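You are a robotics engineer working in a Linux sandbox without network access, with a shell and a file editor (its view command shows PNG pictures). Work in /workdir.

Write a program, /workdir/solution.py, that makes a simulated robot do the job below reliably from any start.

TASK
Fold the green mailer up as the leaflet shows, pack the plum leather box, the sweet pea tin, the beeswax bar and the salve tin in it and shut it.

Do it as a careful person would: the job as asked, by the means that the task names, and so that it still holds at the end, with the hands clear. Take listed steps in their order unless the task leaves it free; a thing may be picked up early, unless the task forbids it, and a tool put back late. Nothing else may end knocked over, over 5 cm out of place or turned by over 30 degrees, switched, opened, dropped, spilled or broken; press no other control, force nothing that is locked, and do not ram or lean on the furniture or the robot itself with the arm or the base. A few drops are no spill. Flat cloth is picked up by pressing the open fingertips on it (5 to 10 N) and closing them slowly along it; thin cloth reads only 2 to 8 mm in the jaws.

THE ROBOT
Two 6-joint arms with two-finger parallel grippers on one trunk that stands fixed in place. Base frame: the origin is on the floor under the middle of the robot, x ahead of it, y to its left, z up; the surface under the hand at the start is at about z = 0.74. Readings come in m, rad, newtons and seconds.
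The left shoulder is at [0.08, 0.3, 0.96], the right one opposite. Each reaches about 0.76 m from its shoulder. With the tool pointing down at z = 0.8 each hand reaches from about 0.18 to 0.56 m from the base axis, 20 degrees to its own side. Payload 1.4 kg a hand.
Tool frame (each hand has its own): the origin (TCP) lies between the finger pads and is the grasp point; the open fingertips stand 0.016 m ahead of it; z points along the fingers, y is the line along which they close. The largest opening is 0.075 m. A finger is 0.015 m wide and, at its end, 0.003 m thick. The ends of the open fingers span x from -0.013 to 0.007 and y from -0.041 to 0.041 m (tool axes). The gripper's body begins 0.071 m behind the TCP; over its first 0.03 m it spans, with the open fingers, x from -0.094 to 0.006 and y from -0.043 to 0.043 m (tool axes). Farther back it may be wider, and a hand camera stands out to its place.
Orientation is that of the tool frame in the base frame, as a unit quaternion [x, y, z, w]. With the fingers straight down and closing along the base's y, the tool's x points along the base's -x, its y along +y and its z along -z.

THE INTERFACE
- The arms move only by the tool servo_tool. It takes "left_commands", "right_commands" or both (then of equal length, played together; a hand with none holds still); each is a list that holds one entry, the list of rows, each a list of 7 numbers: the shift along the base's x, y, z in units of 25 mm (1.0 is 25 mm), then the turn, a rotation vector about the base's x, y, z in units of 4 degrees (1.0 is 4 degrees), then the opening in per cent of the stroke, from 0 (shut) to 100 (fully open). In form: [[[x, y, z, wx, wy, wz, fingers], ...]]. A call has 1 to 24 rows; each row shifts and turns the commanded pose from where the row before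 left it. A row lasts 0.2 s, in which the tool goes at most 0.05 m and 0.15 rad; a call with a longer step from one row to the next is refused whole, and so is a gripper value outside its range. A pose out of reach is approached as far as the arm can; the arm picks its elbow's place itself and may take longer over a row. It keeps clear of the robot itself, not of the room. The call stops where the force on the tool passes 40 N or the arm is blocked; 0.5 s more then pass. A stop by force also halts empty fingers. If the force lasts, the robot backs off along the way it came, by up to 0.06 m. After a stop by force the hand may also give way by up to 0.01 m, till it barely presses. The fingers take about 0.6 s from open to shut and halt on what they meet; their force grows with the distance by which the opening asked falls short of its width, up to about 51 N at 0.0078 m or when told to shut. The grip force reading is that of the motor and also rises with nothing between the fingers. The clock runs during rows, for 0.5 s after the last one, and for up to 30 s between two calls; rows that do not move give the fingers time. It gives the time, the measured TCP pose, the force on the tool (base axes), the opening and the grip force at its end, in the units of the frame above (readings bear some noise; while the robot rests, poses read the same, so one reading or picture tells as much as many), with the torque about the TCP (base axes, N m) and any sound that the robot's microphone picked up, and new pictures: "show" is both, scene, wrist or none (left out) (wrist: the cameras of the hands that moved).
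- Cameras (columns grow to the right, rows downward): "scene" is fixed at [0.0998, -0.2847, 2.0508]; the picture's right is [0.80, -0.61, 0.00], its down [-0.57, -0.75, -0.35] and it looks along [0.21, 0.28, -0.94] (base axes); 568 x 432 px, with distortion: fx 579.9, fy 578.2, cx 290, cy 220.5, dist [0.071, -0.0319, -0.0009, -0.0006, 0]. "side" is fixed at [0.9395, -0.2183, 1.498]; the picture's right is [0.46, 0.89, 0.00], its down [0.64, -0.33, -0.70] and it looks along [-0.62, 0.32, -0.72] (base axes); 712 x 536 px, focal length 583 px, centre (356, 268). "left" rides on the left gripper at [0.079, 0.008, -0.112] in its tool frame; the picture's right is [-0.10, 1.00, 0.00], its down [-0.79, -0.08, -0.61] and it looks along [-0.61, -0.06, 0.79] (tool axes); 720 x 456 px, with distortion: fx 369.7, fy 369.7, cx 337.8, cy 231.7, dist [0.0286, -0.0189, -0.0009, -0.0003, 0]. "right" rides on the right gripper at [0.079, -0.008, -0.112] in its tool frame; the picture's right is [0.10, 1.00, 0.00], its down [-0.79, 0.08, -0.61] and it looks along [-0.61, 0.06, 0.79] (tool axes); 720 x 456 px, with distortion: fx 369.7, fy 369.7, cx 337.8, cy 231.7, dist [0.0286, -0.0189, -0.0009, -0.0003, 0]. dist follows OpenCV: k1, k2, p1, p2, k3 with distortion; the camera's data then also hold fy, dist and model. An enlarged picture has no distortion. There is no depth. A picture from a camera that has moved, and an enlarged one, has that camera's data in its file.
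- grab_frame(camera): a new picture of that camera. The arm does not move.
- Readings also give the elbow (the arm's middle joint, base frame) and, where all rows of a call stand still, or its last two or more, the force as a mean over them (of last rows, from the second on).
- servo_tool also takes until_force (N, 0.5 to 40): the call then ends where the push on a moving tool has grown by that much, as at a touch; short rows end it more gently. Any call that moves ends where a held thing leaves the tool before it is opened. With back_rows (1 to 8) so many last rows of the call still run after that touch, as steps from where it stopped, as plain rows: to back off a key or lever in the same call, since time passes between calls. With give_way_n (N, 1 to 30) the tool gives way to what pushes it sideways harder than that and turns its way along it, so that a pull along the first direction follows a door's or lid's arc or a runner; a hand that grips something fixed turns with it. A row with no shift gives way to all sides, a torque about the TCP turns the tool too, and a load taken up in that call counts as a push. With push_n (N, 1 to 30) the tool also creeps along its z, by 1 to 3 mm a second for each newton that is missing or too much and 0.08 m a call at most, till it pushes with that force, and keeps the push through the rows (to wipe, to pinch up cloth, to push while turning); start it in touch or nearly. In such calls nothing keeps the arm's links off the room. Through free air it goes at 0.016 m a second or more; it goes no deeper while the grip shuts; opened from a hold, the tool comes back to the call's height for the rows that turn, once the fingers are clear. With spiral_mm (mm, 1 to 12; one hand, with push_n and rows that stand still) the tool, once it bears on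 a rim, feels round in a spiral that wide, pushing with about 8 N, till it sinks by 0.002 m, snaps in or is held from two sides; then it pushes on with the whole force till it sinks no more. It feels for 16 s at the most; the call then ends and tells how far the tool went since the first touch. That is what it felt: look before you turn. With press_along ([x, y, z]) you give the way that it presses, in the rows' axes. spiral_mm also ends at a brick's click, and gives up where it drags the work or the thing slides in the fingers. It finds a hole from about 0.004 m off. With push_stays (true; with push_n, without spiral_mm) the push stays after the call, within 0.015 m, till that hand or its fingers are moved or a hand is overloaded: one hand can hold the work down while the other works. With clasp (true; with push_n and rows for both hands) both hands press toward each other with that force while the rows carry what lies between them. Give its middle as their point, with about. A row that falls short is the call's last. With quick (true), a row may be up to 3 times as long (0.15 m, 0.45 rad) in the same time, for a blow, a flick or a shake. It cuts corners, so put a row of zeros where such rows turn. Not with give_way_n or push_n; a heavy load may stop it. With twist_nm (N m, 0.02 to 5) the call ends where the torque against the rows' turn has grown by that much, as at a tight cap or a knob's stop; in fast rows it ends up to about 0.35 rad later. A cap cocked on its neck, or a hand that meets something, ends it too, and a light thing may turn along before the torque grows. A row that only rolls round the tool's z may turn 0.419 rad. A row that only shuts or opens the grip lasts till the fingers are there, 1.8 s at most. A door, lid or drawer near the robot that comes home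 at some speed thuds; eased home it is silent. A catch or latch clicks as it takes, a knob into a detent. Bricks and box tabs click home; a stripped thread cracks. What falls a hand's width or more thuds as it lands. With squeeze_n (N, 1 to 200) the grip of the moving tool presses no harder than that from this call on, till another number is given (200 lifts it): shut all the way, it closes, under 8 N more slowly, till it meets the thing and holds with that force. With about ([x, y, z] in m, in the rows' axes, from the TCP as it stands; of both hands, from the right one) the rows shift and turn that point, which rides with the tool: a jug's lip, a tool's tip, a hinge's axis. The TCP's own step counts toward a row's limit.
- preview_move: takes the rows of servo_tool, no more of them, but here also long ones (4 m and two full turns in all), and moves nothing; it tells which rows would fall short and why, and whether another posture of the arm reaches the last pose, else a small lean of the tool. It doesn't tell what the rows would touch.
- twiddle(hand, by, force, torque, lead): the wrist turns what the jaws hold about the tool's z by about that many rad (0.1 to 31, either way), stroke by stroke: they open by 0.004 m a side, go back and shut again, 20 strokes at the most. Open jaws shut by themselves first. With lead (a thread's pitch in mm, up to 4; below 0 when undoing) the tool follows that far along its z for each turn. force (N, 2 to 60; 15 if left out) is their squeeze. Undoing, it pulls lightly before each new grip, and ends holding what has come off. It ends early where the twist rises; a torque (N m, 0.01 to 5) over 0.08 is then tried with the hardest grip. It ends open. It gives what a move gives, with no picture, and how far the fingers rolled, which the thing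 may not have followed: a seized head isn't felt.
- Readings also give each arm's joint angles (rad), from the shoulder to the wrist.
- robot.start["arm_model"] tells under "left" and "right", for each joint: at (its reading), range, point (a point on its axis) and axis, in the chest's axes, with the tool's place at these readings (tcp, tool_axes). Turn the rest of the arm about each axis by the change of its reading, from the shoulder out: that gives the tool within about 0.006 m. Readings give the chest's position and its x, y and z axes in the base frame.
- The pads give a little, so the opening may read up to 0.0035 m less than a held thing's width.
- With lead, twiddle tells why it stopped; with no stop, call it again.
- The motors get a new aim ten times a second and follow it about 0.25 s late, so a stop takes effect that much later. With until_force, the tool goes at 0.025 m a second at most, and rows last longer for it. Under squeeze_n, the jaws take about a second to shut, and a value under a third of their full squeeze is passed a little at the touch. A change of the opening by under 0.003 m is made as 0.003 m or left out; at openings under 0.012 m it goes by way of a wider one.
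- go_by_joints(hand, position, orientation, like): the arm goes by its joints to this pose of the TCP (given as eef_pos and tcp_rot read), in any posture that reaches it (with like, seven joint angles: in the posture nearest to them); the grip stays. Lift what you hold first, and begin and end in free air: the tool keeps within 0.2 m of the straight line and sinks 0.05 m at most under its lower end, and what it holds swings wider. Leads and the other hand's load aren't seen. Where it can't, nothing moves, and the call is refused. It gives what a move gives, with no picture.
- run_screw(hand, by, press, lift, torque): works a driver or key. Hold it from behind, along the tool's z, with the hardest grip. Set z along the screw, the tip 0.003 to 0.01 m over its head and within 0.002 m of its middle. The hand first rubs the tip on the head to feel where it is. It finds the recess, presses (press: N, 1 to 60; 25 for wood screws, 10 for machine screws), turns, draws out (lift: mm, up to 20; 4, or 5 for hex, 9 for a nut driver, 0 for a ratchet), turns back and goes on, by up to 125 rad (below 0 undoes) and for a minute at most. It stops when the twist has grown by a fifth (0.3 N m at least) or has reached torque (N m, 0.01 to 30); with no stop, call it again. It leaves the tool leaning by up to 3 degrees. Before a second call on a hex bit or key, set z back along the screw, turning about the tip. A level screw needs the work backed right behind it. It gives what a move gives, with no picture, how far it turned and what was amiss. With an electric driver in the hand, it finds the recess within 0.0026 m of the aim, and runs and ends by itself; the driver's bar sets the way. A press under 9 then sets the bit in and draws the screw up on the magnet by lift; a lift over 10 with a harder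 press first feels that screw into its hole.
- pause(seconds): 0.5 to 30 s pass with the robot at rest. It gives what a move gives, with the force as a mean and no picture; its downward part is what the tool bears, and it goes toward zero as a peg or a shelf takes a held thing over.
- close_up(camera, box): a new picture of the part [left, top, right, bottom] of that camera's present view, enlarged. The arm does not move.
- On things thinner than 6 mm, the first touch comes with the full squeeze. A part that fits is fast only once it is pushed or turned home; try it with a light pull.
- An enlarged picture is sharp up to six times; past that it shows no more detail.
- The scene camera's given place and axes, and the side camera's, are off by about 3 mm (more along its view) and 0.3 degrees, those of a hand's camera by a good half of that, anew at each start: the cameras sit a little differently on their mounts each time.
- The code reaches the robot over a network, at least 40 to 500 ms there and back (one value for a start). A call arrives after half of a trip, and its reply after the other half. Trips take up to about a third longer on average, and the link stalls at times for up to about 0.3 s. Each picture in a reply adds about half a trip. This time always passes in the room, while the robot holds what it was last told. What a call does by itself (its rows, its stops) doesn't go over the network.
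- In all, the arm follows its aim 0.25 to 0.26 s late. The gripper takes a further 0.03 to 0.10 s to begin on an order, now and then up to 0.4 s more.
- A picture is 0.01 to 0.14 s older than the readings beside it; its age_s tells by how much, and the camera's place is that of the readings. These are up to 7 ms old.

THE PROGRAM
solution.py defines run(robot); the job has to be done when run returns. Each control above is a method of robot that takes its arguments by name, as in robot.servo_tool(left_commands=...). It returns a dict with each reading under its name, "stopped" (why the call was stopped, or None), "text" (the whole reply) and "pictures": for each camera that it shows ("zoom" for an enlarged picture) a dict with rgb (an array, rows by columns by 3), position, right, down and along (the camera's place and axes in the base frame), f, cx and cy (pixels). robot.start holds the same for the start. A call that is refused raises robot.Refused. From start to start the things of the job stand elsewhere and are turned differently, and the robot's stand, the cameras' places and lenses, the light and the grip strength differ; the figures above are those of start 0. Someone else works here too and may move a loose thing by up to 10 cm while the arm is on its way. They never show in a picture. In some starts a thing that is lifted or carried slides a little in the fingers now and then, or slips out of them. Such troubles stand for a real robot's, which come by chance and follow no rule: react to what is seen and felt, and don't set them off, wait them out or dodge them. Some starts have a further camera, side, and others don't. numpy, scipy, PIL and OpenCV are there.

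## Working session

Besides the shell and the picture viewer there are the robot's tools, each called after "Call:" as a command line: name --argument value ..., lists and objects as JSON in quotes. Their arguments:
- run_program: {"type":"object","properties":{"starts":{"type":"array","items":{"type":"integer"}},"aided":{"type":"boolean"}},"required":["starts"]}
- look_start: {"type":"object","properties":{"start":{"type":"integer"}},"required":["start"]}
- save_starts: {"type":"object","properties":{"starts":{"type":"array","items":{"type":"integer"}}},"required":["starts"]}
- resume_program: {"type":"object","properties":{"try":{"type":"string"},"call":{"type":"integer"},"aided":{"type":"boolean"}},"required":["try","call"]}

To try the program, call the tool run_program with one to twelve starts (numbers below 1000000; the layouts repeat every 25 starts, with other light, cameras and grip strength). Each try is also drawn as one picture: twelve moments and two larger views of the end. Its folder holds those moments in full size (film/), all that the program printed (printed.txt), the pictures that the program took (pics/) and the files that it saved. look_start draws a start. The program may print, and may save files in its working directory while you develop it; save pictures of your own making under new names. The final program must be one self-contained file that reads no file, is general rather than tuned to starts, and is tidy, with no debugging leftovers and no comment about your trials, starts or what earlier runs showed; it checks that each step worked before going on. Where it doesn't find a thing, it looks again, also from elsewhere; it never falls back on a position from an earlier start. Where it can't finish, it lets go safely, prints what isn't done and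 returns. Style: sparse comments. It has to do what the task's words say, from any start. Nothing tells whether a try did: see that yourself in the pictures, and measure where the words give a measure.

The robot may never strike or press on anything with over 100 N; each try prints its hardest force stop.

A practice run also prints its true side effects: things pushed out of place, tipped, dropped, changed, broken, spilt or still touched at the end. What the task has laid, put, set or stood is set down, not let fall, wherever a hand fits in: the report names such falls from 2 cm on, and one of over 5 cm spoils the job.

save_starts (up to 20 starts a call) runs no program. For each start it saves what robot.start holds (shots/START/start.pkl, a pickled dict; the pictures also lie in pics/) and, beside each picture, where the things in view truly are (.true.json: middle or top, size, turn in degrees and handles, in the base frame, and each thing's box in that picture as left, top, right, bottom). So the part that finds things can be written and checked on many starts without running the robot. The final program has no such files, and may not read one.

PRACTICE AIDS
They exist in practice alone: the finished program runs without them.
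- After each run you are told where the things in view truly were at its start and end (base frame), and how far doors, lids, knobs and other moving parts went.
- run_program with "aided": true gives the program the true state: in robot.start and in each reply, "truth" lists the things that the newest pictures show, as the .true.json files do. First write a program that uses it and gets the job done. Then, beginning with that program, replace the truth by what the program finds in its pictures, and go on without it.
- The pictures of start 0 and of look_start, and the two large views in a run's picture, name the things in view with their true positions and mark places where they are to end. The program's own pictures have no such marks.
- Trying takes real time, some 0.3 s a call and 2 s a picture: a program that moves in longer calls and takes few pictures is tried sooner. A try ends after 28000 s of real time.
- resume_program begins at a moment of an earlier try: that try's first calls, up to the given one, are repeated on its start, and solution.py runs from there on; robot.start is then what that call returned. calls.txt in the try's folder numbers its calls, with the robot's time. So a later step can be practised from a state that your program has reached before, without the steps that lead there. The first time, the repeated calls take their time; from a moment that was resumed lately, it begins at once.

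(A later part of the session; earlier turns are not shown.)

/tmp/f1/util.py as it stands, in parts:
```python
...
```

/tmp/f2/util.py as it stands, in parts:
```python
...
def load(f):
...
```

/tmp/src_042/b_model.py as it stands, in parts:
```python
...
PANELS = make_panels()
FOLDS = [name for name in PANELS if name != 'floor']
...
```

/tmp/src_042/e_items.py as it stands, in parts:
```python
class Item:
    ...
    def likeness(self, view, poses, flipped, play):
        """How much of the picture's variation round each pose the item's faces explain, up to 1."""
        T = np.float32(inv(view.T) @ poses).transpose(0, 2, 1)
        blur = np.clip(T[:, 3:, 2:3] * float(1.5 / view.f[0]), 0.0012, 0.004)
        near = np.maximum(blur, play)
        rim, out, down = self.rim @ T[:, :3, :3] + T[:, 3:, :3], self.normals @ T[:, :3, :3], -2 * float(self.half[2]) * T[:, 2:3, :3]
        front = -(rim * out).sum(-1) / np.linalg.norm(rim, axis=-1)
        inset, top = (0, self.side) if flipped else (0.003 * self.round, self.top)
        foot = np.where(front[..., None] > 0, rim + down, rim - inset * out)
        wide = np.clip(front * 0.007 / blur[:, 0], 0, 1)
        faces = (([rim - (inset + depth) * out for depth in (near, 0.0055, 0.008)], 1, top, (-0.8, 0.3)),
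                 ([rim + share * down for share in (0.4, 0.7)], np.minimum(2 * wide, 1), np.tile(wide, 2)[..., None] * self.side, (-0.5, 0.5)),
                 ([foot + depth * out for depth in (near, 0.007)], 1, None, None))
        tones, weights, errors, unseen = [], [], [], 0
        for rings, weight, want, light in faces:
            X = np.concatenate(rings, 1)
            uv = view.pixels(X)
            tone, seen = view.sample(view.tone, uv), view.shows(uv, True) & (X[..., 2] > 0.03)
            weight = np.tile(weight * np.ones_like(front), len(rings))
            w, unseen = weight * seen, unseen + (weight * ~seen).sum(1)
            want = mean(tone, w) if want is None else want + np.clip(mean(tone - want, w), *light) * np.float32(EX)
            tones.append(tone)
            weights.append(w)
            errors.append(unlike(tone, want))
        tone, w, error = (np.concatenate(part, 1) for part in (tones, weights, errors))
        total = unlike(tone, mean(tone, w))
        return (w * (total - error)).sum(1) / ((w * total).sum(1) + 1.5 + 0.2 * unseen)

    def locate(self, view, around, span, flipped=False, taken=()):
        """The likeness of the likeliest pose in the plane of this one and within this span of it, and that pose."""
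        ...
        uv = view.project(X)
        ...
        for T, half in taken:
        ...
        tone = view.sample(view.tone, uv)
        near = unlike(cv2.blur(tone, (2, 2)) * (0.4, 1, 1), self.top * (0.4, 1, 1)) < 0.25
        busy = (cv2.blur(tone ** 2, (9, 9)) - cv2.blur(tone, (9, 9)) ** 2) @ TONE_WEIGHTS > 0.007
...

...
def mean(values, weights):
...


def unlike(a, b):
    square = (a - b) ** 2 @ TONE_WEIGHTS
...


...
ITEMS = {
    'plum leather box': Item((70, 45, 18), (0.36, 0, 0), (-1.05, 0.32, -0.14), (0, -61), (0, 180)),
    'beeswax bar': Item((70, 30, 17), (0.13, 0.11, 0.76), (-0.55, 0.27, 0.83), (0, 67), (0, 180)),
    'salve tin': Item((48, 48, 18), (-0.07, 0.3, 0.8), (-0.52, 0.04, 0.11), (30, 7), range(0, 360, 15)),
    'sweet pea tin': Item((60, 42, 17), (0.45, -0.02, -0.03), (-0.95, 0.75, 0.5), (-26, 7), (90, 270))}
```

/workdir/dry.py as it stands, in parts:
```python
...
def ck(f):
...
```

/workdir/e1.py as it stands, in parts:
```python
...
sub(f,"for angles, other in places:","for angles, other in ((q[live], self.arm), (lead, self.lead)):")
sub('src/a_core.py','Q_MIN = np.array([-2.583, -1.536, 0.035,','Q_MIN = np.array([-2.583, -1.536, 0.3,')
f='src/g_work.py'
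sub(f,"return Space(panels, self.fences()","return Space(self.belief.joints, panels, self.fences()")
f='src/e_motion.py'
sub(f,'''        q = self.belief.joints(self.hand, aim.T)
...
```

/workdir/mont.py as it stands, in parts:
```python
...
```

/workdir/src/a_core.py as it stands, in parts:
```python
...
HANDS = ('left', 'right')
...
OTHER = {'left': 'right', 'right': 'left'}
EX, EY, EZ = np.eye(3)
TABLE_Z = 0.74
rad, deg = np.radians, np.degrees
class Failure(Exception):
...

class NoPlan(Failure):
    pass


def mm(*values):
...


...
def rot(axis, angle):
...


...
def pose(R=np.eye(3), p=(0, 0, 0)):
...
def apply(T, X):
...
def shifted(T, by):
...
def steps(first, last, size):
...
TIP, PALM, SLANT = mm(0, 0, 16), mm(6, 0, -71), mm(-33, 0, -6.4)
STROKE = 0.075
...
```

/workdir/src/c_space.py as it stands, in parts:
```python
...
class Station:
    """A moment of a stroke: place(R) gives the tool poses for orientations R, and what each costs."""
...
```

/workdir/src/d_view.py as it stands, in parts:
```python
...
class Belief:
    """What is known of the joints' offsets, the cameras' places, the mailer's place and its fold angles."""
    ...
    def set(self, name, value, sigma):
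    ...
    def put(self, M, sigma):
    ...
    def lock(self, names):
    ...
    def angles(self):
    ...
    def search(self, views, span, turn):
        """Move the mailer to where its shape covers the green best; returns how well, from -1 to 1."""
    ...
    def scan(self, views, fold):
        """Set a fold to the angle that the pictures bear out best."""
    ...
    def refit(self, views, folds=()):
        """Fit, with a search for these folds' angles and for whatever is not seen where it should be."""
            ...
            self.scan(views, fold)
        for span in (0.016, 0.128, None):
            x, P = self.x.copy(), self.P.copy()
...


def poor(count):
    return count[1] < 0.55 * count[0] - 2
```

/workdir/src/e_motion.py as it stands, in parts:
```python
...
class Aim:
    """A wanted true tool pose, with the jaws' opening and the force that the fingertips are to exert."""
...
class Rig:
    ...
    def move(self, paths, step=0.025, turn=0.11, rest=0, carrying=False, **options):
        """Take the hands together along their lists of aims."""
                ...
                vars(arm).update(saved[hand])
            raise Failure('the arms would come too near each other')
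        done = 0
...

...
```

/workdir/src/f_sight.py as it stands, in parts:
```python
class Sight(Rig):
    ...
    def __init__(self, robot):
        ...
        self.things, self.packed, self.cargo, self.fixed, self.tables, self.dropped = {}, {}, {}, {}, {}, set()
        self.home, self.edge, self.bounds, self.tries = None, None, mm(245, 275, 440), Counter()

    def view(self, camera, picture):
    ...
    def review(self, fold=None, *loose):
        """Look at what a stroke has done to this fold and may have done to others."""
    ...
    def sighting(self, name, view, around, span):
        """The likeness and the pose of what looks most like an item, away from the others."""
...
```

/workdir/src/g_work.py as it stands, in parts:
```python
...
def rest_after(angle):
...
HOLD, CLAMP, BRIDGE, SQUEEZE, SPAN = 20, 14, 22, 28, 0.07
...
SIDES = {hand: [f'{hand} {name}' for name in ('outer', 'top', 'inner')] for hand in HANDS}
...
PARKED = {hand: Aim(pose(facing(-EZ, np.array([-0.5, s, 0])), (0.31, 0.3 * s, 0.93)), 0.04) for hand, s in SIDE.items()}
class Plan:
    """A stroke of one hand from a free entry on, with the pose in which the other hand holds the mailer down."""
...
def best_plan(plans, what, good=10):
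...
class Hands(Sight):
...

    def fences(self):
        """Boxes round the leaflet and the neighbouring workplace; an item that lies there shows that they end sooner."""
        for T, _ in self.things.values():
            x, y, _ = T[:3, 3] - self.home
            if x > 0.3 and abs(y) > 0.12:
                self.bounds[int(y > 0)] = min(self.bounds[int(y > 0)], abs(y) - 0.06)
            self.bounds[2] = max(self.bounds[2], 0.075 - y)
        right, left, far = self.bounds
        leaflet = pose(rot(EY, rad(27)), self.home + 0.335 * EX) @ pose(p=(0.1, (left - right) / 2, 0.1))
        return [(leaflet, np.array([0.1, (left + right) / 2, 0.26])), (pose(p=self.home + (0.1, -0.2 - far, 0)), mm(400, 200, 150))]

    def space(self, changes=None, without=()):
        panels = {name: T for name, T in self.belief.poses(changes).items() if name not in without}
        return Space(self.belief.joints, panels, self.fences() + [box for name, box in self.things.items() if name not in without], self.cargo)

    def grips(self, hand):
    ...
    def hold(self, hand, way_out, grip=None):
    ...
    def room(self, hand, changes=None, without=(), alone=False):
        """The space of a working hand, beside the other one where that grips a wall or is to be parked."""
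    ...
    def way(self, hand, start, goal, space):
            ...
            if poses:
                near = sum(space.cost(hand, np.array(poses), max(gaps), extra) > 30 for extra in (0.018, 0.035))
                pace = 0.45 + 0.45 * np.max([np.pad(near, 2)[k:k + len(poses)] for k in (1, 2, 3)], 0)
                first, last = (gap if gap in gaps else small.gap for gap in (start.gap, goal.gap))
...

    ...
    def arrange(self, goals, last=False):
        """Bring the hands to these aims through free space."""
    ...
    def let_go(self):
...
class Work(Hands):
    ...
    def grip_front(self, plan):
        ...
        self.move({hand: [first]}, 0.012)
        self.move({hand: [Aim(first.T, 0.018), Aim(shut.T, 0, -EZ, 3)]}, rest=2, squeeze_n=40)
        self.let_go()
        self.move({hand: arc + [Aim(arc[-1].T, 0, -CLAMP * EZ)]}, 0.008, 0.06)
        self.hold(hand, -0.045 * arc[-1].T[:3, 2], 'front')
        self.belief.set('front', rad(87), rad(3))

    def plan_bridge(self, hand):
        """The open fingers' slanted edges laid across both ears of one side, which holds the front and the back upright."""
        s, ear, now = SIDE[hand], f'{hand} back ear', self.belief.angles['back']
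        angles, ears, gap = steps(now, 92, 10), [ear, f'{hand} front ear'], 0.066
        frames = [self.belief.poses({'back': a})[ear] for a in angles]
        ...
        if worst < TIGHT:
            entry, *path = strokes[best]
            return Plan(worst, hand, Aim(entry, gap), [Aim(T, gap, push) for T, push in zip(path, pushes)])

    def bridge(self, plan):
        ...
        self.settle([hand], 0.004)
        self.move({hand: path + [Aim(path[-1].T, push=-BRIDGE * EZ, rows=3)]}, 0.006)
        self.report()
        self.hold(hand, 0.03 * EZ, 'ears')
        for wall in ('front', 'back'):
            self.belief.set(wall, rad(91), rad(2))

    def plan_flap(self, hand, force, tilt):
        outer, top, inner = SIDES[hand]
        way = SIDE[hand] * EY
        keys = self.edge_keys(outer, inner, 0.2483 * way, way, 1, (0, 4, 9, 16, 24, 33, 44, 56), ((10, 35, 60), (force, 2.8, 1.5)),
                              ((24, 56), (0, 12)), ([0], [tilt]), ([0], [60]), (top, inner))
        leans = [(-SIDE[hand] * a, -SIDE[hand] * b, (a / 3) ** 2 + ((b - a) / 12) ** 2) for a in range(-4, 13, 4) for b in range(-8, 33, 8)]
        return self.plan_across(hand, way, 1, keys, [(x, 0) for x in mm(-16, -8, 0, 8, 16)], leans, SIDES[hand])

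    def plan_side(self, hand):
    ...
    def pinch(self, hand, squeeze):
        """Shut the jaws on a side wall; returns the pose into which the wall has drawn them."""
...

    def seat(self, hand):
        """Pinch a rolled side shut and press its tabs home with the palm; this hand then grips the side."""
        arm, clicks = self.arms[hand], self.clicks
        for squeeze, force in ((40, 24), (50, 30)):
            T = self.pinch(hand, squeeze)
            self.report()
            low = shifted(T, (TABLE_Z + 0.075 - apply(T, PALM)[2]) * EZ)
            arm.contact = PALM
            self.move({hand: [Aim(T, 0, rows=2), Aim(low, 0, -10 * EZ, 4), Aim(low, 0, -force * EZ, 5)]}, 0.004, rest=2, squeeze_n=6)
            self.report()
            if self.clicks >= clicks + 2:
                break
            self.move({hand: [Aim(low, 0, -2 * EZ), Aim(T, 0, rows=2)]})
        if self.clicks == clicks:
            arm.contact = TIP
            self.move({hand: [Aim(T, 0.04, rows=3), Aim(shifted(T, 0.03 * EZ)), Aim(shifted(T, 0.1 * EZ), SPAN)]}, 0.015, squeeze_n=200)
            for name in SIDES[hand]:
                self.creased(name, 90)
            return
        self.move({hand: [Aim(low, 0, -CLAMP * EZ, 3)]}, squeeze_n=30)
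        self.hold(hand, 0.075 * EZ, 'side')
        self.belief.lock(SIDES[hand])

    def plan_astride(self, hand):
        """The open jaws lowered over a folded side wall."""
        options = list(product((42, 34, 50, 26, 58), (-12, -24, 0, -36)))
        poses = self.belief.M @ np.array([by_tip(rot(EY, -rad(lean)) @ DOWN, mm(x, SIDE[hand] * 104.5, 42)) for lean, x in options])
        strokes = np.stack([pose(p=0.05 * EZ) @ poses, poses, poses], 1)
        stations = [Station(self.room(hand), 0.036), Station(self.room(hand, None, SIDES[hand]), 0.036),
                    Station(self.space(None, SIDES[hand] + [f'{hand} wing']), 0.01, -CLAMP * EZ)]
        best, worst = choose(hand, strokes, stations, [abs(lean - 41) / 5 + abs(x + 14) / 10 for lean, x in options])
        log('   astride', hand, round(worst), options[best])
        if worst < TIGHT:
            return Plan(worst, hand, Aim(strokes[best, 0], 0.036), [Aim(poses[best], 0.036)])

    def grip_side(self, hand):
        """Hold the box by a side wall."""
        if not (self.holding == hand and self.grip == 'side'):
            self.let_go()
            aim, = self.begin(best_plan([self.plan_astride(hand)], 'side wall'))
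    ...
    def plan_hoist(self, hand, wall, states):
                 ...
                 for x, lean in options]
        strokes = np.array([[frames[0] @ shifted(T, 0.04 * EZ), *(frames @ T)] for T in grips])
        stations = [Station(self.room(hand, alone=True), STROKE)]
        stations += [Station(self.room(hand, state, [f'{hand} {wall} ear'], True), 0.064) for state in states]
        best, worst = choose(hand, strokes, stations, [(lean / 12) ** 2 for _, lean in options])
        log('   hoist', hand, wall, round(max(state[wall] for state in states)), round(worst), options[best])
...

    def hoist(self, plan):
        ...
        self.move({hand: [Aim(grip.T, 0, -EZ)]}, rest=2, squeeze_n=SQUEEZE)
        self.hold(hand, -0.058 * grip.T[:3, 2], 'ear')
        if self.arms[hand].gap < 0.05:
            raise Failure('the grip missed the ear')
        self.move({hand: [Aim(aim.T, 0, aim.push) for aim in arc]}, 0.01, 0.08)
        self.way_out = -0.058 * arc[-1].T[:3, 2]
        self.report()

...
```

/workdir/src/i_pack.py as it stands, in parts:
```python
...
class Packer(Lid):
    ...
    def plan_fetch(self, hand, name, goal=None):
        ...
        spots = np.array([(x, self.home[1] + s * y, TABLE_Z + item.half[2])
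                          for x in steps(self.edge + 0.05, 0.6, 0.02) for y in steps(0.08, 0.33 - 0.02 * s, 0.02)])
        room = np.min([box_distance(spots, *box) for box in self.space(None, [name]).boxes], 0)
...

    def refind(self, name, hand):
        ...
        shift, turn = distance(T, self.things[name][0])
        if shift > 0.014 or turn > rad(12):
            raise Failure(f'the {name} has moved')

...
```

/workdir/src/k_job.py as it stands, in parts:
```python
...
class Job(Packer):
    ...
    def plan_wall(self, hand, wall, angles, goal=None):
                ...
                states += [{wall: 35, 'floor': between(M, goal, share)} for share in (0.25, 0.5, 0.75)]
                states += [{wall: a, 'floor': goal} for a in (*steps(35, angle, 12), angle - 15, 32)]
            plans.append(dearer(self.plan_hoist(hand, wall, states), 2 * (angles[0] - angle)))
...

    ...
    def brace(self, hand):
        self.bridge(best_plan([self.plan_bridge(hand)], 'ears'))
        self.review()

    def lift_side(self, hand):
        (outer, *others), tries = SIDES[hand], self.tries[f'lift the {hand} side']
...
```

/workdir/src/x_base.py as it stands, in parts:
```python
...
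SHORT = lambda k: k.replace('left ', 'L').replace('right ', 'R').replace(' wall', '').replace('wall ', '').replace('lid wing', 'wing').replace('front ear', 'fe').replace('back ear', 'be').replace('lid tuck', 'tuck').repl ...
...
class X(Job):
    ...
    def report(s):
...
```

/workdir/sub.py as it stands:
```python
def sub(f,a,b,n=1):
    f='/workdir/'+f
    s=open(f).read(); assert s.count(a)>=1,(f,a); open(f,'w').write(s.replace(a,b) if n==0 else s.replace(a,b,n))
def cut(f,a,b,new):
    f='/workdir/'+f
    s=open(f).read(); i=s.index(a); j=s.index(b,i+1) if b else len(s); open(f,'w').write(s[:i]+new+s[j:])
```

```bash
cd /workdir; cat > e2.py <<'EOF'
from sub import *
f='src/g_work.py'
# fences
cut(f,'''    def fences(self):''','''    def space(self''','''    def fences(self):
        """Boxes round the leaflet and the neighbouring workplace; an item that lies there shows that they end sooner."""
        for T, _ in self.things.values():
            x, y, _ = T[:3, 3] - self.home
            if x > 0.3 and abs(y) > 0.12:
                self.bounds[int(y > 0)] = min(self.bounds[int(y > 0)], abs(y) - 0.06)
            self.bounds[2] = max(self.bounds[2], 0.075 - y)
            self.bounds[3] = max(self.bounds[3], (0.055 - y) * (x > 0.16))
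        right, left, far, near = self.bounds
        leaflet = pose(rot(EY, rad(27)), self.home + 0.335 * EX) @ pose(p=(0.1, (left - right) / 2, 0.1))
        neighbours = [(pose(p=self.home + (x + 0.4, -0.2 - y, 0)), np.array([0.4, 0.2, height]))
                      for x, y, height in ((-0.3, far, 0.15), (0.19, near, 0.045), (0.28, near, 0.11))]
        return [(leaflet, np.array([0.1, (left + right) / 2, 0.26])), *neighbours]

''')
sub('src/f_sight.py','mm(245, 275, 440)','mm(245, 275, 440, 355)')
# pace
sub(f,"for extra in (0.018, 0.035))\n                pace = 0.45 + 0.45 *","for extra in (0.022, 0.04, 0.06))\n                pace = 0.45 + 0.3 *")
# hoist: dwell, short exit
sub(f,'''        self.hold(hand, -0.058 * grip.T[:3, 2], 'ear')''','''        self.hold(hand, -0.04 * grip.T[:3, 2], 'ear')''')
sub(f,'''        self.move({hand: [Aim(aim.T, 0, aim.push) for aim in arc]}, 0.01, 0.08)
        self.way_out = -0.058 * arc[-1].T[:3, 2]
''','''        dwells = [0.01 + 3 * (state == before) for before, state in zip(plan.states, plan.states[1:])]
        self.move({hand: [Aim(aim.T, 0, aim.push, rows) for aim, rows in zip(arc, dwells)]}, 0.01, 0.08)
        self.way_out = -0.04 * arc[-1].T[:3, 2]
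''')
sub(f,'''        strokes = np.array([[frames[0] @ shifted(T, 0.04 * EZ), *(frames @ T)] for T in grips])
        stations = [Station(self.room(hand, alone=True), STROKE)]
        stations += [Station(self.room(hand, state, [f'{hand} {wall} ear'], True), 0.064) for state in states]
''','''        strokes = np.array([[frames[0] @ shifted(T, 0.04 * EZ), *(frames @ T), frames[-1] @ T @ pose(p=-0.025 * EZ)] for T in grips])
        stations = [Station(self.room(hand, alone=True), STROKE)]
        stations += [Station(self.room(hand, state, [f'{hand} {wall} ear'], True), 0.064) for state in states + states[-1:]]
''')
sub(f,'''            entry, *path = strokes[best]
            plan = Plan(worst, hand, Aim(entry, STROKE)''','''            entry, *path, _ = strokes[best]
            plan = Plan(worst, hand, Aim(entry, STROKE)''')
sub(f,'''rest=2, squeeze_n=40)
        self.let_go()
''','''rest=2, squeeze_n=40)
        self.let_go()
        self.arrange({OTHER[hand]: PARKED[OTHER[hand]]}, True)
''')
# bridge
cut(f,'''        self.move({hand: path + [Aim(path[-1].T, push=-BRIDGE''','''    def plan_flap''','''        self.move({hand: path + [Aim(path[-1].T, push=-BRIDGE * EZ, rows=3)]}, 0.006)
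        self.report()
        self.hold(hand, 0.03 * EZ, 'ears')
        self.draw_walls()

    def draw_walls(self):
        """Close the jaws that bridge the ears a little, which draws the front and the back inward."""
        aim = self.arms[self.holding].aim
        self.move({self.holding: [Aim(aim.T, aim.gap - 0.007, aim.push, 3)]})
        for wall in ('front', 'back'):
            self.belief.set(wall, rad(90), rad(2))
        self.review()

''')
sub(f,"ears, gap = steps(now, 92, 10), [ear, f'{hand} front ear'], 0.066","ears, gap = steps(now, 92, 10), [ear, f'{hand} front ear'], 0.067")
# seat
cut(f,'''    def seat(self, hand):''','''    def plan_astride''','''    def seat(self, hand):
        """Pinch a rolled side shut and press its tabs home with the palm; this hand then grips the side."""
        arm, clicks = self.arms[hand], self.clicks
        for name, angle in zip(SIDES[hand], (90, 90, 80)):
            self.belief.set(name, rad(angle), rad(4))
        T = arm.aim.T
        try:
            for force in (14, 26, 30, 30):
                T = self.pinch(hand, 50) if force > 14 else T
                self.report()
                low, arm.contact = shifted(T, (TABLE_Z + 0.075 - apply(T, PALM)[2]) * EZ), PALM
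                self.bear(hand, [Aim(T, 0, rows=2), Aim(low, 0, -10 * EZ, 4)], force, squeeze_n=6)
                self.report()
                if self.clicks >= clicks + 2:
                    break
                self.move({hand: [Aim(low, 0, -2 * EZ), Aim(T, 0, rows=2)]})
        finally:
            if self.clicks == clicks:
                arm.contact = TIP
                self.move({hand: [Aim(T, 0.04, rows=3), Aim(shifted(T, 0.03 * EZ)), Aim(shifted(T, 0.1 * EZ), SPAN)]}, 0.015, squeeze_n=200)
                for name in SIDES[hand]:
                    self.belief.set(name, rad(rest_after(90)), rad(10))
            else:
                self.belief.lock(SIDES[hand])
        if self.clicks > clicks:
            self.move({hand: [Aim(low, 0, -CLAMP * EZ, 3)]}, squeeze_n=30)
            self.hold(hand, 0.075 * EZ, 'side')

    def bear(self, hand, path, force, **options):
        """Follow a path and press down at its end, with as much of this force as the other arm leaves room for."""
        while True:
            try:
                return self.move({hand: path + [Aim(path[-1].T, push=-force * EZ, rows=0.25 * force - 2)]}, 0.004, rest=2, **options)
            except TooNear:
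                force -= 4
                if force < 12:
                    raise

''')
sub('src/a_core.py','''class NoPlan(Failure):''','''class TooNear(Failure):
    pass


class NoPlan(Failure):''')
sub('src/e_motion.py',"raise Failure('the arms would","raise TooNear('the arms would")
f='src/k_job.py'
sub(f,'''        self.bridge(best_plan([self.plan_bridge(hand)], 'ears'))
        self.review()
''','''        self.bridge(best_plan([self.plan_bridge(hand)], 'ears'))
        if min(self.belief.angles[wall] for wall in ('front', 'back')) < 87.5:
            self.draw_walls()
''')
sub(f,"for a in (*steps(35, angle, 12), angle - 15, 32)]","for a in (*steps(35, angle, 12), angle, angle - 15, 34)]")
# items
f='src/i_pack.py'
sub(f,"if shift > 0.014 or turn > rad(12):","if shift > 0.014 or turn > rad(12) and not ITEMS[name].round:")
sub(f,"for x in steps(self.edge + 0.05, 0.6, 0.02)","for x in steps(max(self.edge + 0.05, 0.28), 0.6, 0.02)")
EOF
python3 e2.py; grep -n "def locate" -A3 src/e_items.py | head -5; grep -n -B3 -A12 "STEP.*pack item" runs/042_start23/log.txt | cut -c1-170 | grep -v CHECKP | sed -n 1,90p | grep -E "STEP|spot|TROUBLE|carry"
```

```text
49:    def locate(self, view, around, span, flipped=False, taken=()):
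50-        """The likeness of the likeliest pose in the plane of this one and within this span of it, and that pose."""
51-        grid = np.stack(np.meshgrid(*(steps(-half, half, 0.007) for half in np.broadcast_to(span, 2))), -1)
52-        X = apply(around, np.dstack([grid, np.full(grid.shape[:2], self.half[2])]))
298:STEP 19 pack item 1 of 4 1 place [0.411 0.004 0.489] left side
303-   carry right plum leather box 5 (0, 0) 30 0 3 2
305-   spot plum leather box right 0.64 [-9, 2, 0, 0]
318:STEP 20 pack item 2 of 4 1 place [0.411 0.004 0.328] None None
320-   carry left beeswax bar 11 (0, 8) 30 3 6 2
322-   spot beeswax bar left 0.2 [-9, -3, 0, -1]
323-   spot beeswax bar scene 0.0 [0, 1, 0, 0]
324-   spot beeswax bar side 0.72 [-3, 1, 0, 0]
337:STEP 21 pack item 3 of 4 1 place [0.409 0.004 0.76 ] None None
339-   carry right salve tin 120 (300, 0) 30 66 52 1
340-   carry left sweet pea tin 1 (90, 0) 20 0 0 0
342-   spot sweet pea tin left 0.61 [-4, 0, 0, 0]
356:STEP 22 pack item 4 of 4 1 place [0.407 0.005 0.877] None None
358-   carry right salve tin 91 (300, 0) 30 66 23 1
359-   carry right salve tin 1 (15, 0) 0 0 0 2
361-   spot salve tin right 0.51 [-5, 1, 0, -74]
362-TROUBLE Failure('the salve tin has moved') 
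364:STEP 23 pack item 4 of 4 2 place [0.406 0.004 0.959] None None
366-   carry right salve tin 420 (270, 0) 30 389 28 1
367-   carry right salve tin 11 (0, 0) 0 10 0 0
368-   carry left salve tin 1335 (270, 0) 50 1323 8 0
370-   spot salve tin right 0.67 [-4, 2, 0, -74]
372-TROUBLE Failure('the arms would come too near each other') 
374:STEP 24 pack item 4 of 4 3 place [0.406 0.004 0.924] None None
376-   carry right salve tin 385 (270, 0) 30 362 21 1
377-   carry right salve tin 11 (0, 0) 0 10 0 2
378-   carry left salve tin 1336 (270, 0) 50 1325 8 0
380-   spot salve tin right 0.67 [-5, 1, 0, -74]
382-TROUBLE Failure('the arms would come too near each other') 
384:STEP 25 pack item 4 of 4 4 place [0.406 0.004 0.952] None None
386-   carry right salve tin 424 (270, 0) 30 398 23 1
387-   carry right salve tin 11 (0, 0) 0 10 0 2
388-   carry left salve tin 1327 (270, 0) 50 1316 8 0
390-   spot salve tin right 0.67 [-5, 2, 0, -74]
393-TROUBLE Failure('the arms would come too near each other') 
395:STEP 26 pack item 4 of 4 5 place [0.406 0.004 0.986] None None
397-   carry right salve tin 439 (270, 0) 30 409 28 1
398-   carry right salve tin 11 (0, 0) 0 10 0 2
399-   carry left salve tin 1322 (270, 0) 50 1308 10 0
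```

```bash
cd /workdir; cat pp.py; sed -n 318,326p runs/042_start23/log.txt | cut -c1-150; python3 pp.py 042_start23 2 720 293 295
```

```text
"""pp.py RUN COLS W call... : montage of the pictures that these calls took"""
import sys,glob,subprocess
run=sys.argv[1]; P=[p for p in sorted(glob.glob(f'runs/{run}/pics/*.png'),key=lambda p:int(p.split('/')[-1].split('_')[0])) if '/000_' not in p]
C=[int(l.split()[0]) for l in open(f'runs/{run}/calls.txt') if l[0].isdigit() and l.split()[-1] in('close_up','grab_frame')]
C=C[-len(P):]
F=[P[C.index(int(n))] for n in sys.argv[4:]]; print(len(C),len(P),F)
subprocess.run(['python3','mont.py',*sys.argv[2:4],*F])
STEP 20 pack item 2 of 4 1 place [0.411 0.004 0.328] None None
CHECKPOINT 20 291 t=511.4 08:13:02 cpu 102
   carry left beeswax bar 11 (0, 8) 30 3 6 2
292 516s l [-103, 340, 57] e[-2, -1, -1] F[4, 0, -1] g54 r [-107, -305, 172] e[-4, -1, -2] F[4, 2, 1] g40  
   spot beeswax bar left 0.2 [-9, -3, 0, -1]
   spot beeswax bar scene 0.0 [0, 1, 0, 0]
   spot beeswax bar side 0.72 [-3, 1, 0, 0]
296 518s l [-93, 349, 29] e[-1, -2, -2] F[0, -1, 2] g54  
297 519s l [-92, 349, 30] e[-1, -1, -1] F[2, -1, -2] g54  
158 158 ['runs/042_start23/pics/332_left.png', 'runs/042_start23/pics/334_zoom.png']
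```

View /workdir/pics/a.png

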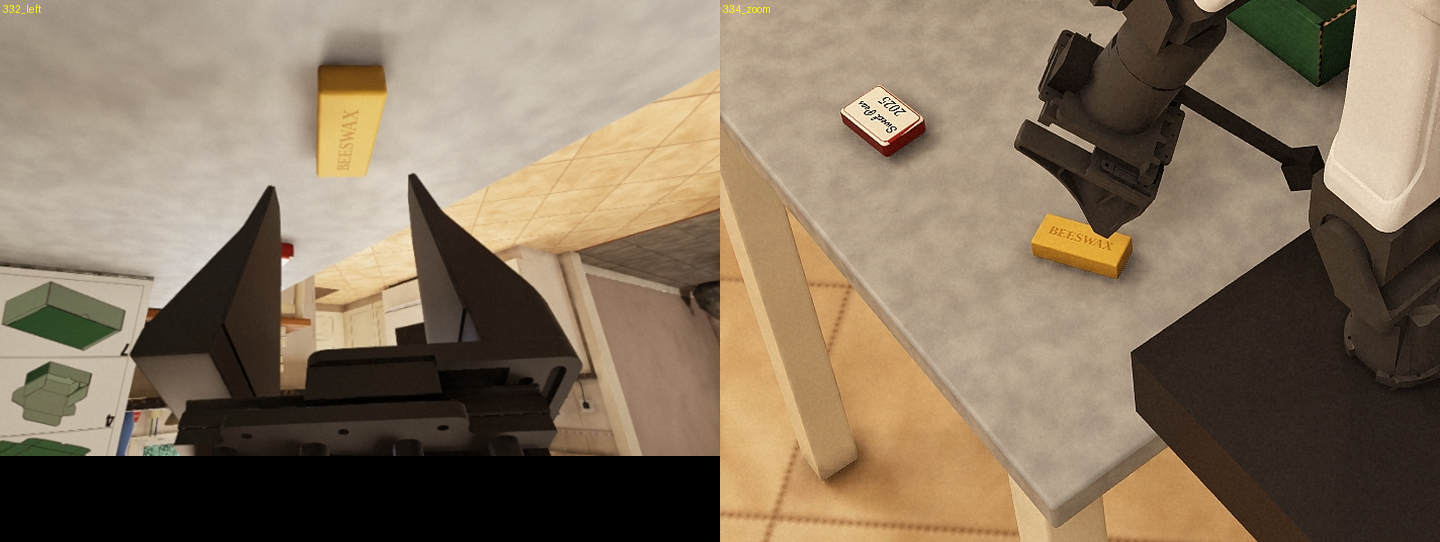

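```bash
cd /workdir; cat > t2.py <<'EOF'
from dry import *
w=ck('042_start23/ck_21.pkl'); print(w.tables)
w=ck('042_start23/ck_20.pkl'); print(w.tables)
D=[d for d in pickle.load(open('runs/042_start23/data.pkl','rb')) if d['n']==292]
for d in D: a=w.arms[d['h']]; a.q=d['q']; a.way=d['way']; a.push=d['push']; a.gap=.054
v=w.view('left',load('runs/042_start23/pics/332_left.png')); print(v.table)
for n,(u,vv) in dict(top=(330,130),top2=(365,110),end=(350,78),side=(382,100),table=(250,100),table2=(450,100),shadow=(350,50)).items(): print(n,v.rgb[vv,u],v.tone[vv,u])
it=ITEMS['beeswax bar']; print(it.top,it.side)
print(w.sighting('beeswax bar',v,w.things['beeswax bar'][0],.13))
EOF
python3 t2.py
```

```text
{'scene': array([127.415, 109.146,  91.635], dtype=float32), 'side': array([148.031, 130.307, 110.161], dtype=float32), 'right': array([182.578, 158.813, 135.536], dtype=float32), 'left': array([192.352, 181.07 , 165.354], dtype=float32)}
{'scene': array([124.762, 104.118,  85.052], dtype=float32), 'side': array([149.816, 129.372, 105.806], dtype=float32), 'right': array([182.578, 158.813, 135.536], dtype=float32), 'left': array([213.589, 203.598, 190.604], dtype=float32)}
[180.334 167.966 150.859]
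top [227.047 192.675 110.677] [0.133 0.085 0.437]
top2 [231.219 197.431 111.351] [0.148 0.079 0.451]
end [118.155  76.011  23.009] [-0.704  0.303  0.894]
side [229.906 193.251  98.634] [0.105 0.093 0.543]
table [186.016 173.029 155.548] [ 0.141  0.001 -0.   ]
table2 [202.92  192.989 178.862] [ 0.241 -0.019 -0.038]
shadow [131.357 117.408 105.081] [-0.189  0.035  0.021]
[0.13 0.11 0.76] [-0.55  0.27  0.83]
(np.float32(0.20497085), array([[ 0.872, -0.49 ,  0.   ,  0.319],
       [ 0.49 ,  0.872,  0.   ,  0.357],
       [ 0.   ,  0.   ,  1.   ,  0.748],
       [ 0.   ,  0.   ,  0.   ,  1.   ]]))
```

```bash
cd /workdir; grep -l "locate\|sighting\|seek" *.py; ls -t *.py | head -20
```

```text
solution.py
t1.py
t2.py
t3.py
t2.py
e2.py
e1.py
t1b.py
pp.py
solution.py
dry.py
exp.py
t3.py
t1.py
t9.py
flow.py
pk2.py
pk.py
feas.py
vis.py
t8.py
dev.py
t7.py
t6.py
```

```bash
cd /workdir; cat t3.py | cut -c1-220; echo ------; cat t1.py | cut -c1-220
```

```text
from dry import *
import os
w=ck('039_start22/ck_box.pkl'); w.tables={}
D=pickle.load(open('runs/039_start22/data.pkl','rb'))
T0=truth(22)
for f,n,k in (('390_right','plum leather box','t'),('407_left','beeswax bar','t'),('427_right','salve tin','t'),('448_left','sweet pea tin','t'),('396_right','plum leather box','h'),('414_left','beeswax bar','h'),('435_r
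  ('420_zoom','plum leather box','b'),('421_zoom','plum leather box','b'),*[(f,n,'b') for f in ('462_zoom','463_zoom','464_left','465_right','457_left') for n in list(ITEMS)[:3]]):
    p=load(f'runs/039_start22/pics/{f}.png'); item=ITEMS[n]; c=f.split('_')[1]
    v=View(c if c in HANDS else 'scene',p); v.hide([],[]); v.balance(TABLE_COLOUR)
    if k=='t': P0=pose(rot(EZ,rad(T0[n]['yaw'])),T0[n]['centre'])
    elif k=='b': P0=w.M@pose(p=item.place+(CARD+item.half[2])*EZ)
    else:
        s=SIDE[c]; Tm=pose(np.c_[[-.1*s,1,0],[-.79,-.08*s,-.61],[-.61,-.06*s,.79]],(.079,.008*s,-.112)); Tt=v.T@inv(Tm); P0=pose(w.M[:3,:3],apply(Tt,(0,0,.009)))
    sc,P=item.locate(v,P0,.025); sc2,P2=item.locate(v,P0,.12)
    print(f,n[:5],k,v.table.round(),round(sc,2),(apply(inv(P0),P[:3,3])*1000).round(),round(deg(heading(inv(P0)@P))),'| wide',round(sc2,2),round(1000*distance(P,P2)[0]),'| others',[round(o.locate(v,P0,.025)[0],2) for o i
------
from dry import *
def views(s):
    w=Dry(Fake(s)); w.fixed={}
    M=true_M(s); w.belief.set('place',(*M[:2,3],heading(M)),.0003)
    V=[w.view(c,p) for c,p in w.robot.start['pictures'].items()]
    w.belief.fit(V[:]); V=[w.view(c,p) for c,p in w.robot.start['pictures'].items()]
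    return w,V
R=[]
for s in eval(sys.argv[1]):
    w,V=views(s); T=truth(s)
    for n,item in ITEMS.items():
        out=[]
        for v in V:
            t0=time.time()
            sc,P=item.locate(v,pose(p=(.45,0,.74+item.half[2])),(.3,.55),taken=[(pose(rot(EZ,rad(T[o]['yaw'])),T[o]['centre']),ITEMS[o].half) for o in list(ITEMS)[:list(ITEMS).index(n)]]); rank=[0]*int(np.linalg.norm(P[:
            e=np.linalg.norm(P[:2,3]-T[n]['centre'][:2])*1000; da=0 if item.round else (deg(heading(P))-T[n]['yaw']+90)%180-90
            uv=v.project(np.array(T[n]['centre'])+item.rim*.8); vis=v.shows(uv,True).mean()*(v.depth(np.array(T[n]['centre']))>0)
            out.append(f'{v.camera[:2]} v{vis:.1f} {sc:.2f} '+(f'{e:3.0f} {da:3.0f}' if e<25 else '   X   ')); R.append((s,n,v.camera,vis,sc,e,da,time.time()-t0,P,rank[0] if rank else 9))
        if len(sys.argv)>2: print(s,n[:5],' | '.join(out))
pickle.dump(R,open('/tmp/R.pkl','wb'))
for n in ITEMS:
    for c in (('scene',),('side',),HANDS):
        r=[a for a in R if a[1]==n and a[2] in c]
        good=[a for a in r if a[3]>.9]
        print(n[:5],c[0],'visible',len(good),'found',sum(a[5]<25 for a in good),'scores',np.round(np.percentile([a[4] for a in good if a[5]<25] or [0],(0,15,50)),2),'err',np.round(np.percentile([a[5] for a in good if a[5
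```

```bash
cd /workdir; (time python3 t1.py "range(25)") > /tmp/before.txt 2>&1 &
sleep 3; cat > e3.py <<'EOF'
from sub import *
f='src/e_items.py'
sub(f,"""            want = mean(tone, w) if want is None else want + np.clip(mean(tone - want, w), *light) * np.float32(EX)
""","""            want = mean(tone, w) if want is None else lit(want, mean(tone - want, w), light, view.camera in HANDS)
""")
sub(f,"""def unlike(a, b):""","""def lit(tone, change, light, sheen):
    \"\"\"A tone as light and sheen can alter it toward this change.\"\"\"
    colour = tone * np.float32([0, 1, 1])
    fade = np.clip((change * colour).sum(-1, keepdims=True) / ((colour ** 2).sum(-1, keepdims=True) + 0.01), -0.4 * sheen, 0)
    return tone + np.clip(change, *light) * np.float32(EX) + fade * colour


def unlike(a, b):""")
sub(f,"self.top * (0.4, 1, 1)) < 0.25","self.top * (0.4, 0.9, 0.9)) < 0.25")
EOF
python3 e3.py; python3 t2.py | tail -4;  (time python3 t1.py "range(25)") > /tmp/after.txt 2>&1; wait; cat /tmp/before.txt /tmp/after.txt | cut -c1-200; python3 t3.py | cut -c1-170
```

```text
(np.float32(0.65241086), array([[ 0.851, -0.526,  0.   ,  0.325],
       [ 0.526,  0.851,  0.   ,  0.361],
       [ 0.   ,  0.   ,  1.   ,  0.748],
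       [ 0.   ,  0.   ,  0.   ,  1.   ]]))
plum  scene visible 19 found 19 scores [0.58 0.62 0.68] err [2.2 3.6] ang [0.4 1.5] false [0.36 0.39 0.42] ranks [] t 0.98
plum  side visible 8 found 8 scores [0.63 0.68 0.74] err [2.6 4.2] ang [1.1 4. ] false [0.39 0.4  0.4 ] ranks [] t 1.02
plum  left visible 17 found 16 scores [0.62 0.66 0.74] err [2.4 3.4] ang [0.6 2.3] false [0.37 0.45 0.47] ranks [(13, 9)] t 0.53
beesw scene visible 14 found 14 scores [0.63 0.74 0.81] err [2.7 4.9] ang [0.3 1.4] false [0.13 0.16 0.18] ranks [] t 0.05
beesw side visible 25 found 25 scores [0.55 0.7  0.81] err [1.6 4. ] ang [0.6 2.8] false [] ranks [] t 0.06
beesw left visible 14 found 14 scores [0.48 0.57 0.75] err [2.4 4.4] ang [0.3 1.8] false [0.21 0.21 0.25] ranks [] t 0.04
salve scene visible 19 found 19 scores [0.65 0.76 0.81] err [1.7 3.1] ang [0. 0.] false [0.31 0.36 0.4 ] ranks [] t 0.05
salve side visible 16 found 16 scores [0.62 0.69 0.76] err [1.3 3.5] ang [0. 0.] false [0.33 0.48 0.48] ranks [] t 0.04
salve left visible 15 found 14 scores [0.59 0.64 0.7 ] err [1.8 4. ] ang [0. 0.] false [0.52 0.52 0.54] ranks [(7, 9)] t 0.03
sweet scene visible 17 found 14 scores [0.28 0.37 0.55] err [1.7 3.2] ang [1.1 2.8] false [0.24 0.24 0.26] ranks [(5, 9), (19, 9), (21, 9)] t 0.9
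sweet side visible 25 found 24 scores [0.4  0.61 0.68] err [2.7 4.4] ang [0.9 5.4] false [0.14] ranks [(7, 9)] t 0.92
sweet left visible 17 found 17 scores [0.46 0.53 0.66] err [2.1 4.7] ang [0.6 3. ] false [0.26 0.28 0.32] ranks [] t 0.49

real	3m10.199s
user	3m6.109s
sys	0m0.699s
plum  scene visible 19 found 19 scores [0.58 0.62 0.68] err [2.2 3.6] ang [0.4 1.5] false [0.36 0.39 0.42] ranks [] t 1.06
plum  side visible 8 found 8 scores [0.63 0.68 0.74] err [2.6 4.2] ang [1.1 4. ] false [0.39 0.4  0.4 ] ranks [] t 1.12
plum  left visible 17 found 17 scores [0.62 0.68 0.75] err [2.4 3.5] ang [0.6 2.3] false [0.37 0.38 0.45] ranks [] t 0.58
beesw scene visible 14 found 14 scores [0.63 0.74 0.81] err [2.7 4.9] ang [0.3 1.4] false [0.04 0.13 0.18] ranks [] t 0.09
beesw side visible 25 found 25 scores [0.55 0.7  0.81] err [1.7 4. ] ang [0.6 2.8] false [] ranks [] t 0.09
beesw left visible 14 found 14 scores [0.55 0.76 0.78] err [2.3 4.5] ang [0.4 1.6] false [0.23 0.25 0.25] ranks [] t 0.06
salve scene visible 19 found 19 scores [0.65 0.76 0.81] err [1.7 3.1] ang [0. 0.] false [0.31 0.36 0.4 ] ranks [] t 0.06
salve side visible 16 found 16 scores [0.62 0.69 0.76] err [1.4 3.5] ang [0. 0.] false [0.41 0.48 0.48] ranks [] t 0.05
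salve left visible 15 found 14 scores [0.67 0.68 0.71] err [2.  3.8] ang [0. 0.] false [0.52 0.54 0.55] ranks [(7, 9)] t 0.04
sweet scene visible 17 found 14 scores [0.28 0.37 0.55] err [1.7 3.2] ang [1.1 2.8] false [0.24 0.24 0.26] ranks [(5, 9), (19, 9), (21, 9)] t 0.96
sweet side visible 25 found 24 scores [0.4  0.61 0.68] err [2.7 4.4] ang [0.9 5.4] false [0.14] ranks [(7, 9)] t 0.99
sweet left visible 17 found 17 scores [0.57 0.59 0.67] err [1.8 4.7] ang [0.6 2.4] false [0.29 0.3  0.33] ranks [] t 0.54

real	3m25.927s
user	3m22.017s
sys	0m0.705s
390_right plum  t [152. 134. 119.] 0.65 [-3. -3.  0.] 0 | wide 0.65 0 | others [0, 0, np.float32(0.41)]
407_left beesw t [179. 161. 144.] 0.61 [-5.  6.  0.] -2 | wide 0.61 0 | others [np.float32(0.13), np.float32(0.41), np.float32(0.04)]
427_right salve t [160. 140. 120.] 0.7 [3. 2. 0.] 0 | wide 0.7 0 | others [np.float32(0.28), np.float32(0.07), np.float32(0.27)]
448_left sweet t [164. 144. 126.] 0.58 [-4.  0.  0.] -4 | wide 0.58 0 | others [np.float32(0.41), 0, 0]
396_right plum  h [171. 153. 142.] 0.22 [-12.   3.   0.] 3 | wide 0.22 0 | others [0, 0, np.float32(0.16)]
414_left beesw h [184. 165. 148.] 0.11 [13.  1.  0.] -2 | wide 0.1 27 | others [np.float32(0.07), np.float32(0.29), np.float32(0.07)]
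435_right salve h [170. 155. 138.] 0 [0. 0. 0.] 0 | wide 0 0 | others [0, 0, 0]
420_zoom plum  b [149. 129. 111.] 0.71 [-5. -2.  0.] -6 | wide 0.71 0 | others [0, 0, np.float32(0.17)]
421_zoom plum  b [171. 143. 119.] 0.59 [-6. -1.  0.] -7 | wide 0.59 0 | others [0, 0, np.float32(0.27)]
462_zoom plum  b [150. 129. 110.] 0.65 [-3. -8.  0.] -7 | wide 0.65 0 | others [0, 0, np.float32(0.12)]
462_zoom beesw b [150. 129. 110.] 0 [ 0. -0.  0.] 0 | wide 0 0 | others [np.float32(0.1), 0, np.float32(0.11)]
462_zoom salve b [150. 129. 110.] 0 [ 0. -0.  0.] 0 | wide 0 0 | others [np.float32(0.1), 0, np.float32(-0.03)]
463_zoom plum  b [172. 144. 120.] 0.53 [-3. -8.  0.] -6 | wide 0.53 1 | others [0, 0, np.float32(0.1)]
463_zoom beesw b [172. 144. 120.] 0 [ 0. -0.  0.] 0 | wide 0.2 99 | others [0, 0, 0]
463_zoom salve b [172. 144. 120.] 0.52 [ 2. -6.  0.] 0 | wide 0.52 0 | others [0, np.float32(0.17), 0]
464_left plum  b [189. 173. 157.] 0.31 [-9. -1.  0.] -9 | wide 0.31 0 | others [0, 0, np.float32(0.31)]
464_left beesw b [189. 173. 157.] 0.13 [21. 14.  0.] -19 | wide 0.21 10 | others [0, np.float32(0.34), 0]
464_left salve b [189. 173. 157.] 0.52 [ 3. -0.  0.] 0 | wide 0.54 2 | others [0, np.float32(0.17), 0]
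465_right plum  b [153. 134. 117.] -0.39 [-37.  20.   0.] -39 | wide 0.09 95 | others [0, 0, np.float32(-0.28)]
465_right beesw b [153. 134. 117.] 0 [ 0. -0.  0.] 0 | wide 0.29 67 | others [0, 0, 0]
465_right salve b [153. 134. 117.] 0.52 [-1.  1.  0.] 0 | wide 0.52 0 | others [0, np.float32(0.29), 0]
457_left plum  b [186. 169. 154.] 0.37 [-10.   8.   0.] -9 | wide 0.37 0 | others [0, 0, np.float32(0.42)]
457_left beesw b [186. 169. 154.] 0.3 [ 6. 17.  0.] -1 | wide 0.26 1 | others [0, np.float32(0.31), 0]
457_left salve b [186. 169. 154.] 0.54 [-0.  9.  0.] 0 | wide 0.53 1 | others [0, np.float32(0.18), 0]
```

```bash
cd /workdir; cat >> dry.py.tmp <<'EOF'
EOF
rm dry.py.tmp; cat > rl.py <<'EOF'
from dry import *
def picture_files(run):
    P=[p for p in sorted(glob.glob(f'runs/{run}/pics/*.png'),key=lambda p:int(p.split('/')[-1].split('_')[0])) if '/000_' not in p]
    C=[int(l.split()[0]) for l in open(f'runs/{run}/calls.txt') if l[0].isdigit() and l.split()[-1] in('close_up','grab_frame')][-len(P):]
    return dict(zip(C,P))
def at_call(run,k,n):
    w=ck(f'{run}/ck_{k:02d}.pkl')
    for d in pickle.load(open(f'runs/{run}/data.pkl','rb')):
        if d['n']<=n: a=w.arms[d['h']]; a.q=d['q']; a.way=d['way']; a.push=d['push']; a.gap=d['rows'][-1][6]*.00075
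    return w
def views_of(w,run,calls):
    F=picture_files(run); V=[]
    for n in calls:
        p=load(F[n]); c=F[n].split('_')[-1][:-4]
        V.append(w.view(c if c in HANDS else 'scene' if p['position'][2]>1.8 else 'side',p))
    return V
def angs(w): return ' '.join(f'{SHORT(k)}:{v:.0f}' for k,v in w.belief.angles.items() if abs(v)>1.5)
EOF
grep -n -E "LOOK|STEP" runs/042_start0/log.txt | head -9 | cut -c1-150; grep -n -E "LOOK|STEP" runs/042_start22/log.txt | grep -B2 -m1 "tuck:-\?[01]?\?([2-9]" | cut -c1-170; for d in runs/042*; do echo $d $(grep LOOK $d/log.txt | grep -o -E "[A-Za-z]+:-?[0-9]+\([-0-9]+\)" | awk -F'[:()]' '{d=$2-$3; if (d>9||d<-9) print $0}' | sort | uniq -c | sort -rn | awk '{printf "%s ",$2}' | cut -c1-200); done
```

```text
2:STEP 1 find the mailer 1 place [0. 0. 0.] None None
5:   LOOK [345, 279] 3 6s dM [0.0, 1.0] 0.6  
7:   LOOK [335, 264] 6 11s dM [0.1, -0.3] 0.6  Lfe:-0(52)
9:   LOOK [459, 387] 9 16s dM [0.3, -0.0] 0.5  Lfe:-0?(52)
14:STEP 2 start the back wall 1 place [ 0.307  0.091 24.505] None None
22:   LOOK [114, 104] 13 33s dM [1.2, 0.4] 0.6  Lfe:-0?(52)
31:   LOOK [910, 846] 23 43s dM [-0.4, 0.6] 0.6  Lbe:18 Lfe:-0?(52)
35:   LOOK [155, 127] 26 51s dM [-0.1, 0.5] 0.5  Lbe:18 Lfe:-0(52)
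48:   LOOK [1016, 905] 41 73s dM [-1.5, 2.0] 0.4  Lbe:18 Lfe:1(46) Ltop:1 back:21
51:STEP 3 fold the back wall 1 place [ 0.386 -0.007  1.547] None None
59:   LOOK [133, 124] 47 105s dM [-3.8, -1.7] 0.6  Rbe:18 back:21? front:1?
65:   LOOK [952, 817] 56 121s dM [-3.4, -1.6] 0.5  Lbe:-1 Linner:-1 Louter:1 Ltop:-1 Lwing:1 Rbe:18 Rfe:1 back:16? front:1? tuck:-0?(35)
runs/042_start0 Lfe:1(46) Lfe:-0(52)
runs/042_start1 Rfe:-0(53)
runs/042_start13
runs/042_start16
runs/042_start17
runs/042_start20 Linner:99(-2) Ltop:80(-4) Ltop:80(-3) Ltop:80(-2) Router:5(22) Router:17(-15) Router:17(-1) Router:15(25) Lwing:1(69) Lwing:1(65) Ltop:78(20) Ltop:77(19) Louter:90(73) Linner:99(-3) Linner:102(-0) Lin
runs/042_start22
runs/042_start23
runs/042_start3 Louter:0(14) lid:19(1) front:78(90) Louter:0(11) Lbe:93(55) tuck:-8(7) tuck:-8(4) tuck:-0(21) front:78(88) back:92(70) back:92(103) Rwing:1(-9) Rbe:-5(-16) Lwing:31(2) Lwing:31(1) Lwing:20(-18) Lwing:
runs/042_start5
runs/042_start7
runs/042_start8
```

```bash
cd /workdir; cat > e4.py <<'EOF'
from sub import *
f='src/d_view.py'
cut(f,'''        for span in (0.016, 0.128, None):''','''def poor(count)''','''        x, P, fits = self.x.copy(), self.P.copy(), []
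        for span in (0.016, 0.128, None):
            tally = self.fit(views)
            fits.append((sum(tally.values())[1] - 6 * len(fits), self.x.copy(), self.P, tally))
            lost = [name for name in FOLDS if name not in self.locked and poor(sum(tally[other] for other in FOLDS if name in PANELS[other].chain))]
            astray = poor(sum(count for name, count in tally.items() if abs(sum(self.angles[fold] for fold in PANELS[name].chain)) < 4))
            if not span or len(views) < 2 or not astray and (span > 0.1 or not lost):
                break
            self.P = P.copy()
            if astray:
                self.x = x.copy()
                for view in views:
                    self.aim(view)
                self.search(views, span, 4 * span)
            for fold in lost:
                self.scan(views, fold)
        _, self.x, self.P, tally = max(fits, key=itemgetter(0))
        for view in views:
            self.aim(view)
        return tally


''')
EOF
python3 e4.py; cat > t2.py <<'EOF'
from rl import *
_f=Belief.fit
def fit(s,*a,**k):
    t=_f(s,*a,**k); print('    fit',sum(t.values()),' '.join(f'{SHORT(k)}:{v:.0f}' for k,v in s.angles.items() if abs(v)>1.5),[(SHORT(n),c.astype(int).tolist()) for n,c in t.items() if poor(c)]); return t
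Belief.fit=fit
for run,k,n,calls,folds,pre in (('042_start0',2,4,(5,6),(),dict(Lfe=0)),('042_start1',2,4,(5,6),(),dict(Rfe=0)),('042_start1',2,7,(8,9),(),dict(Rfe=0)),('042_start22',3,52,(53,54,55,56),('back',),dict(back=75))):
    w=at_call(run,k,n); put(w,**pre)
    if folds: w.belief.set('back',rad(80),rad(10))
    try: V=views_of(w,run,calls)
    except KeyError as e: print(run,e,picture_files(run).keys()); continue
    t=w.belief.refit(V,folds); print(run,angs(w),sum(t.values()))
EOF
python3 t2.py
```

```text
    fit [338. 268.]  [('Lfe', [36, 11])]
    fit [338. 265.] Lfe:52 [('Lfe', [33, 10])]
042_start0  [338. 268.]
    fit [369. 286.]  [('Rfe', [39, 5])]
    fit [339. 281.] Rfe:53 [('Rfe', [12, 0])]
042_start1  [369. 286.]
    fit [476. 398.]  []
042_start1  [476. 398.]
    fit [939. 821.] back:16 Rbe:19 [('tuck', [75, 24])]
    fit [952. 823.] back:16 tuck:36 Rbe:19 [('tuck', [89, 24])]
042_start22 back:16 Rbe:19 [939. 821.]
```

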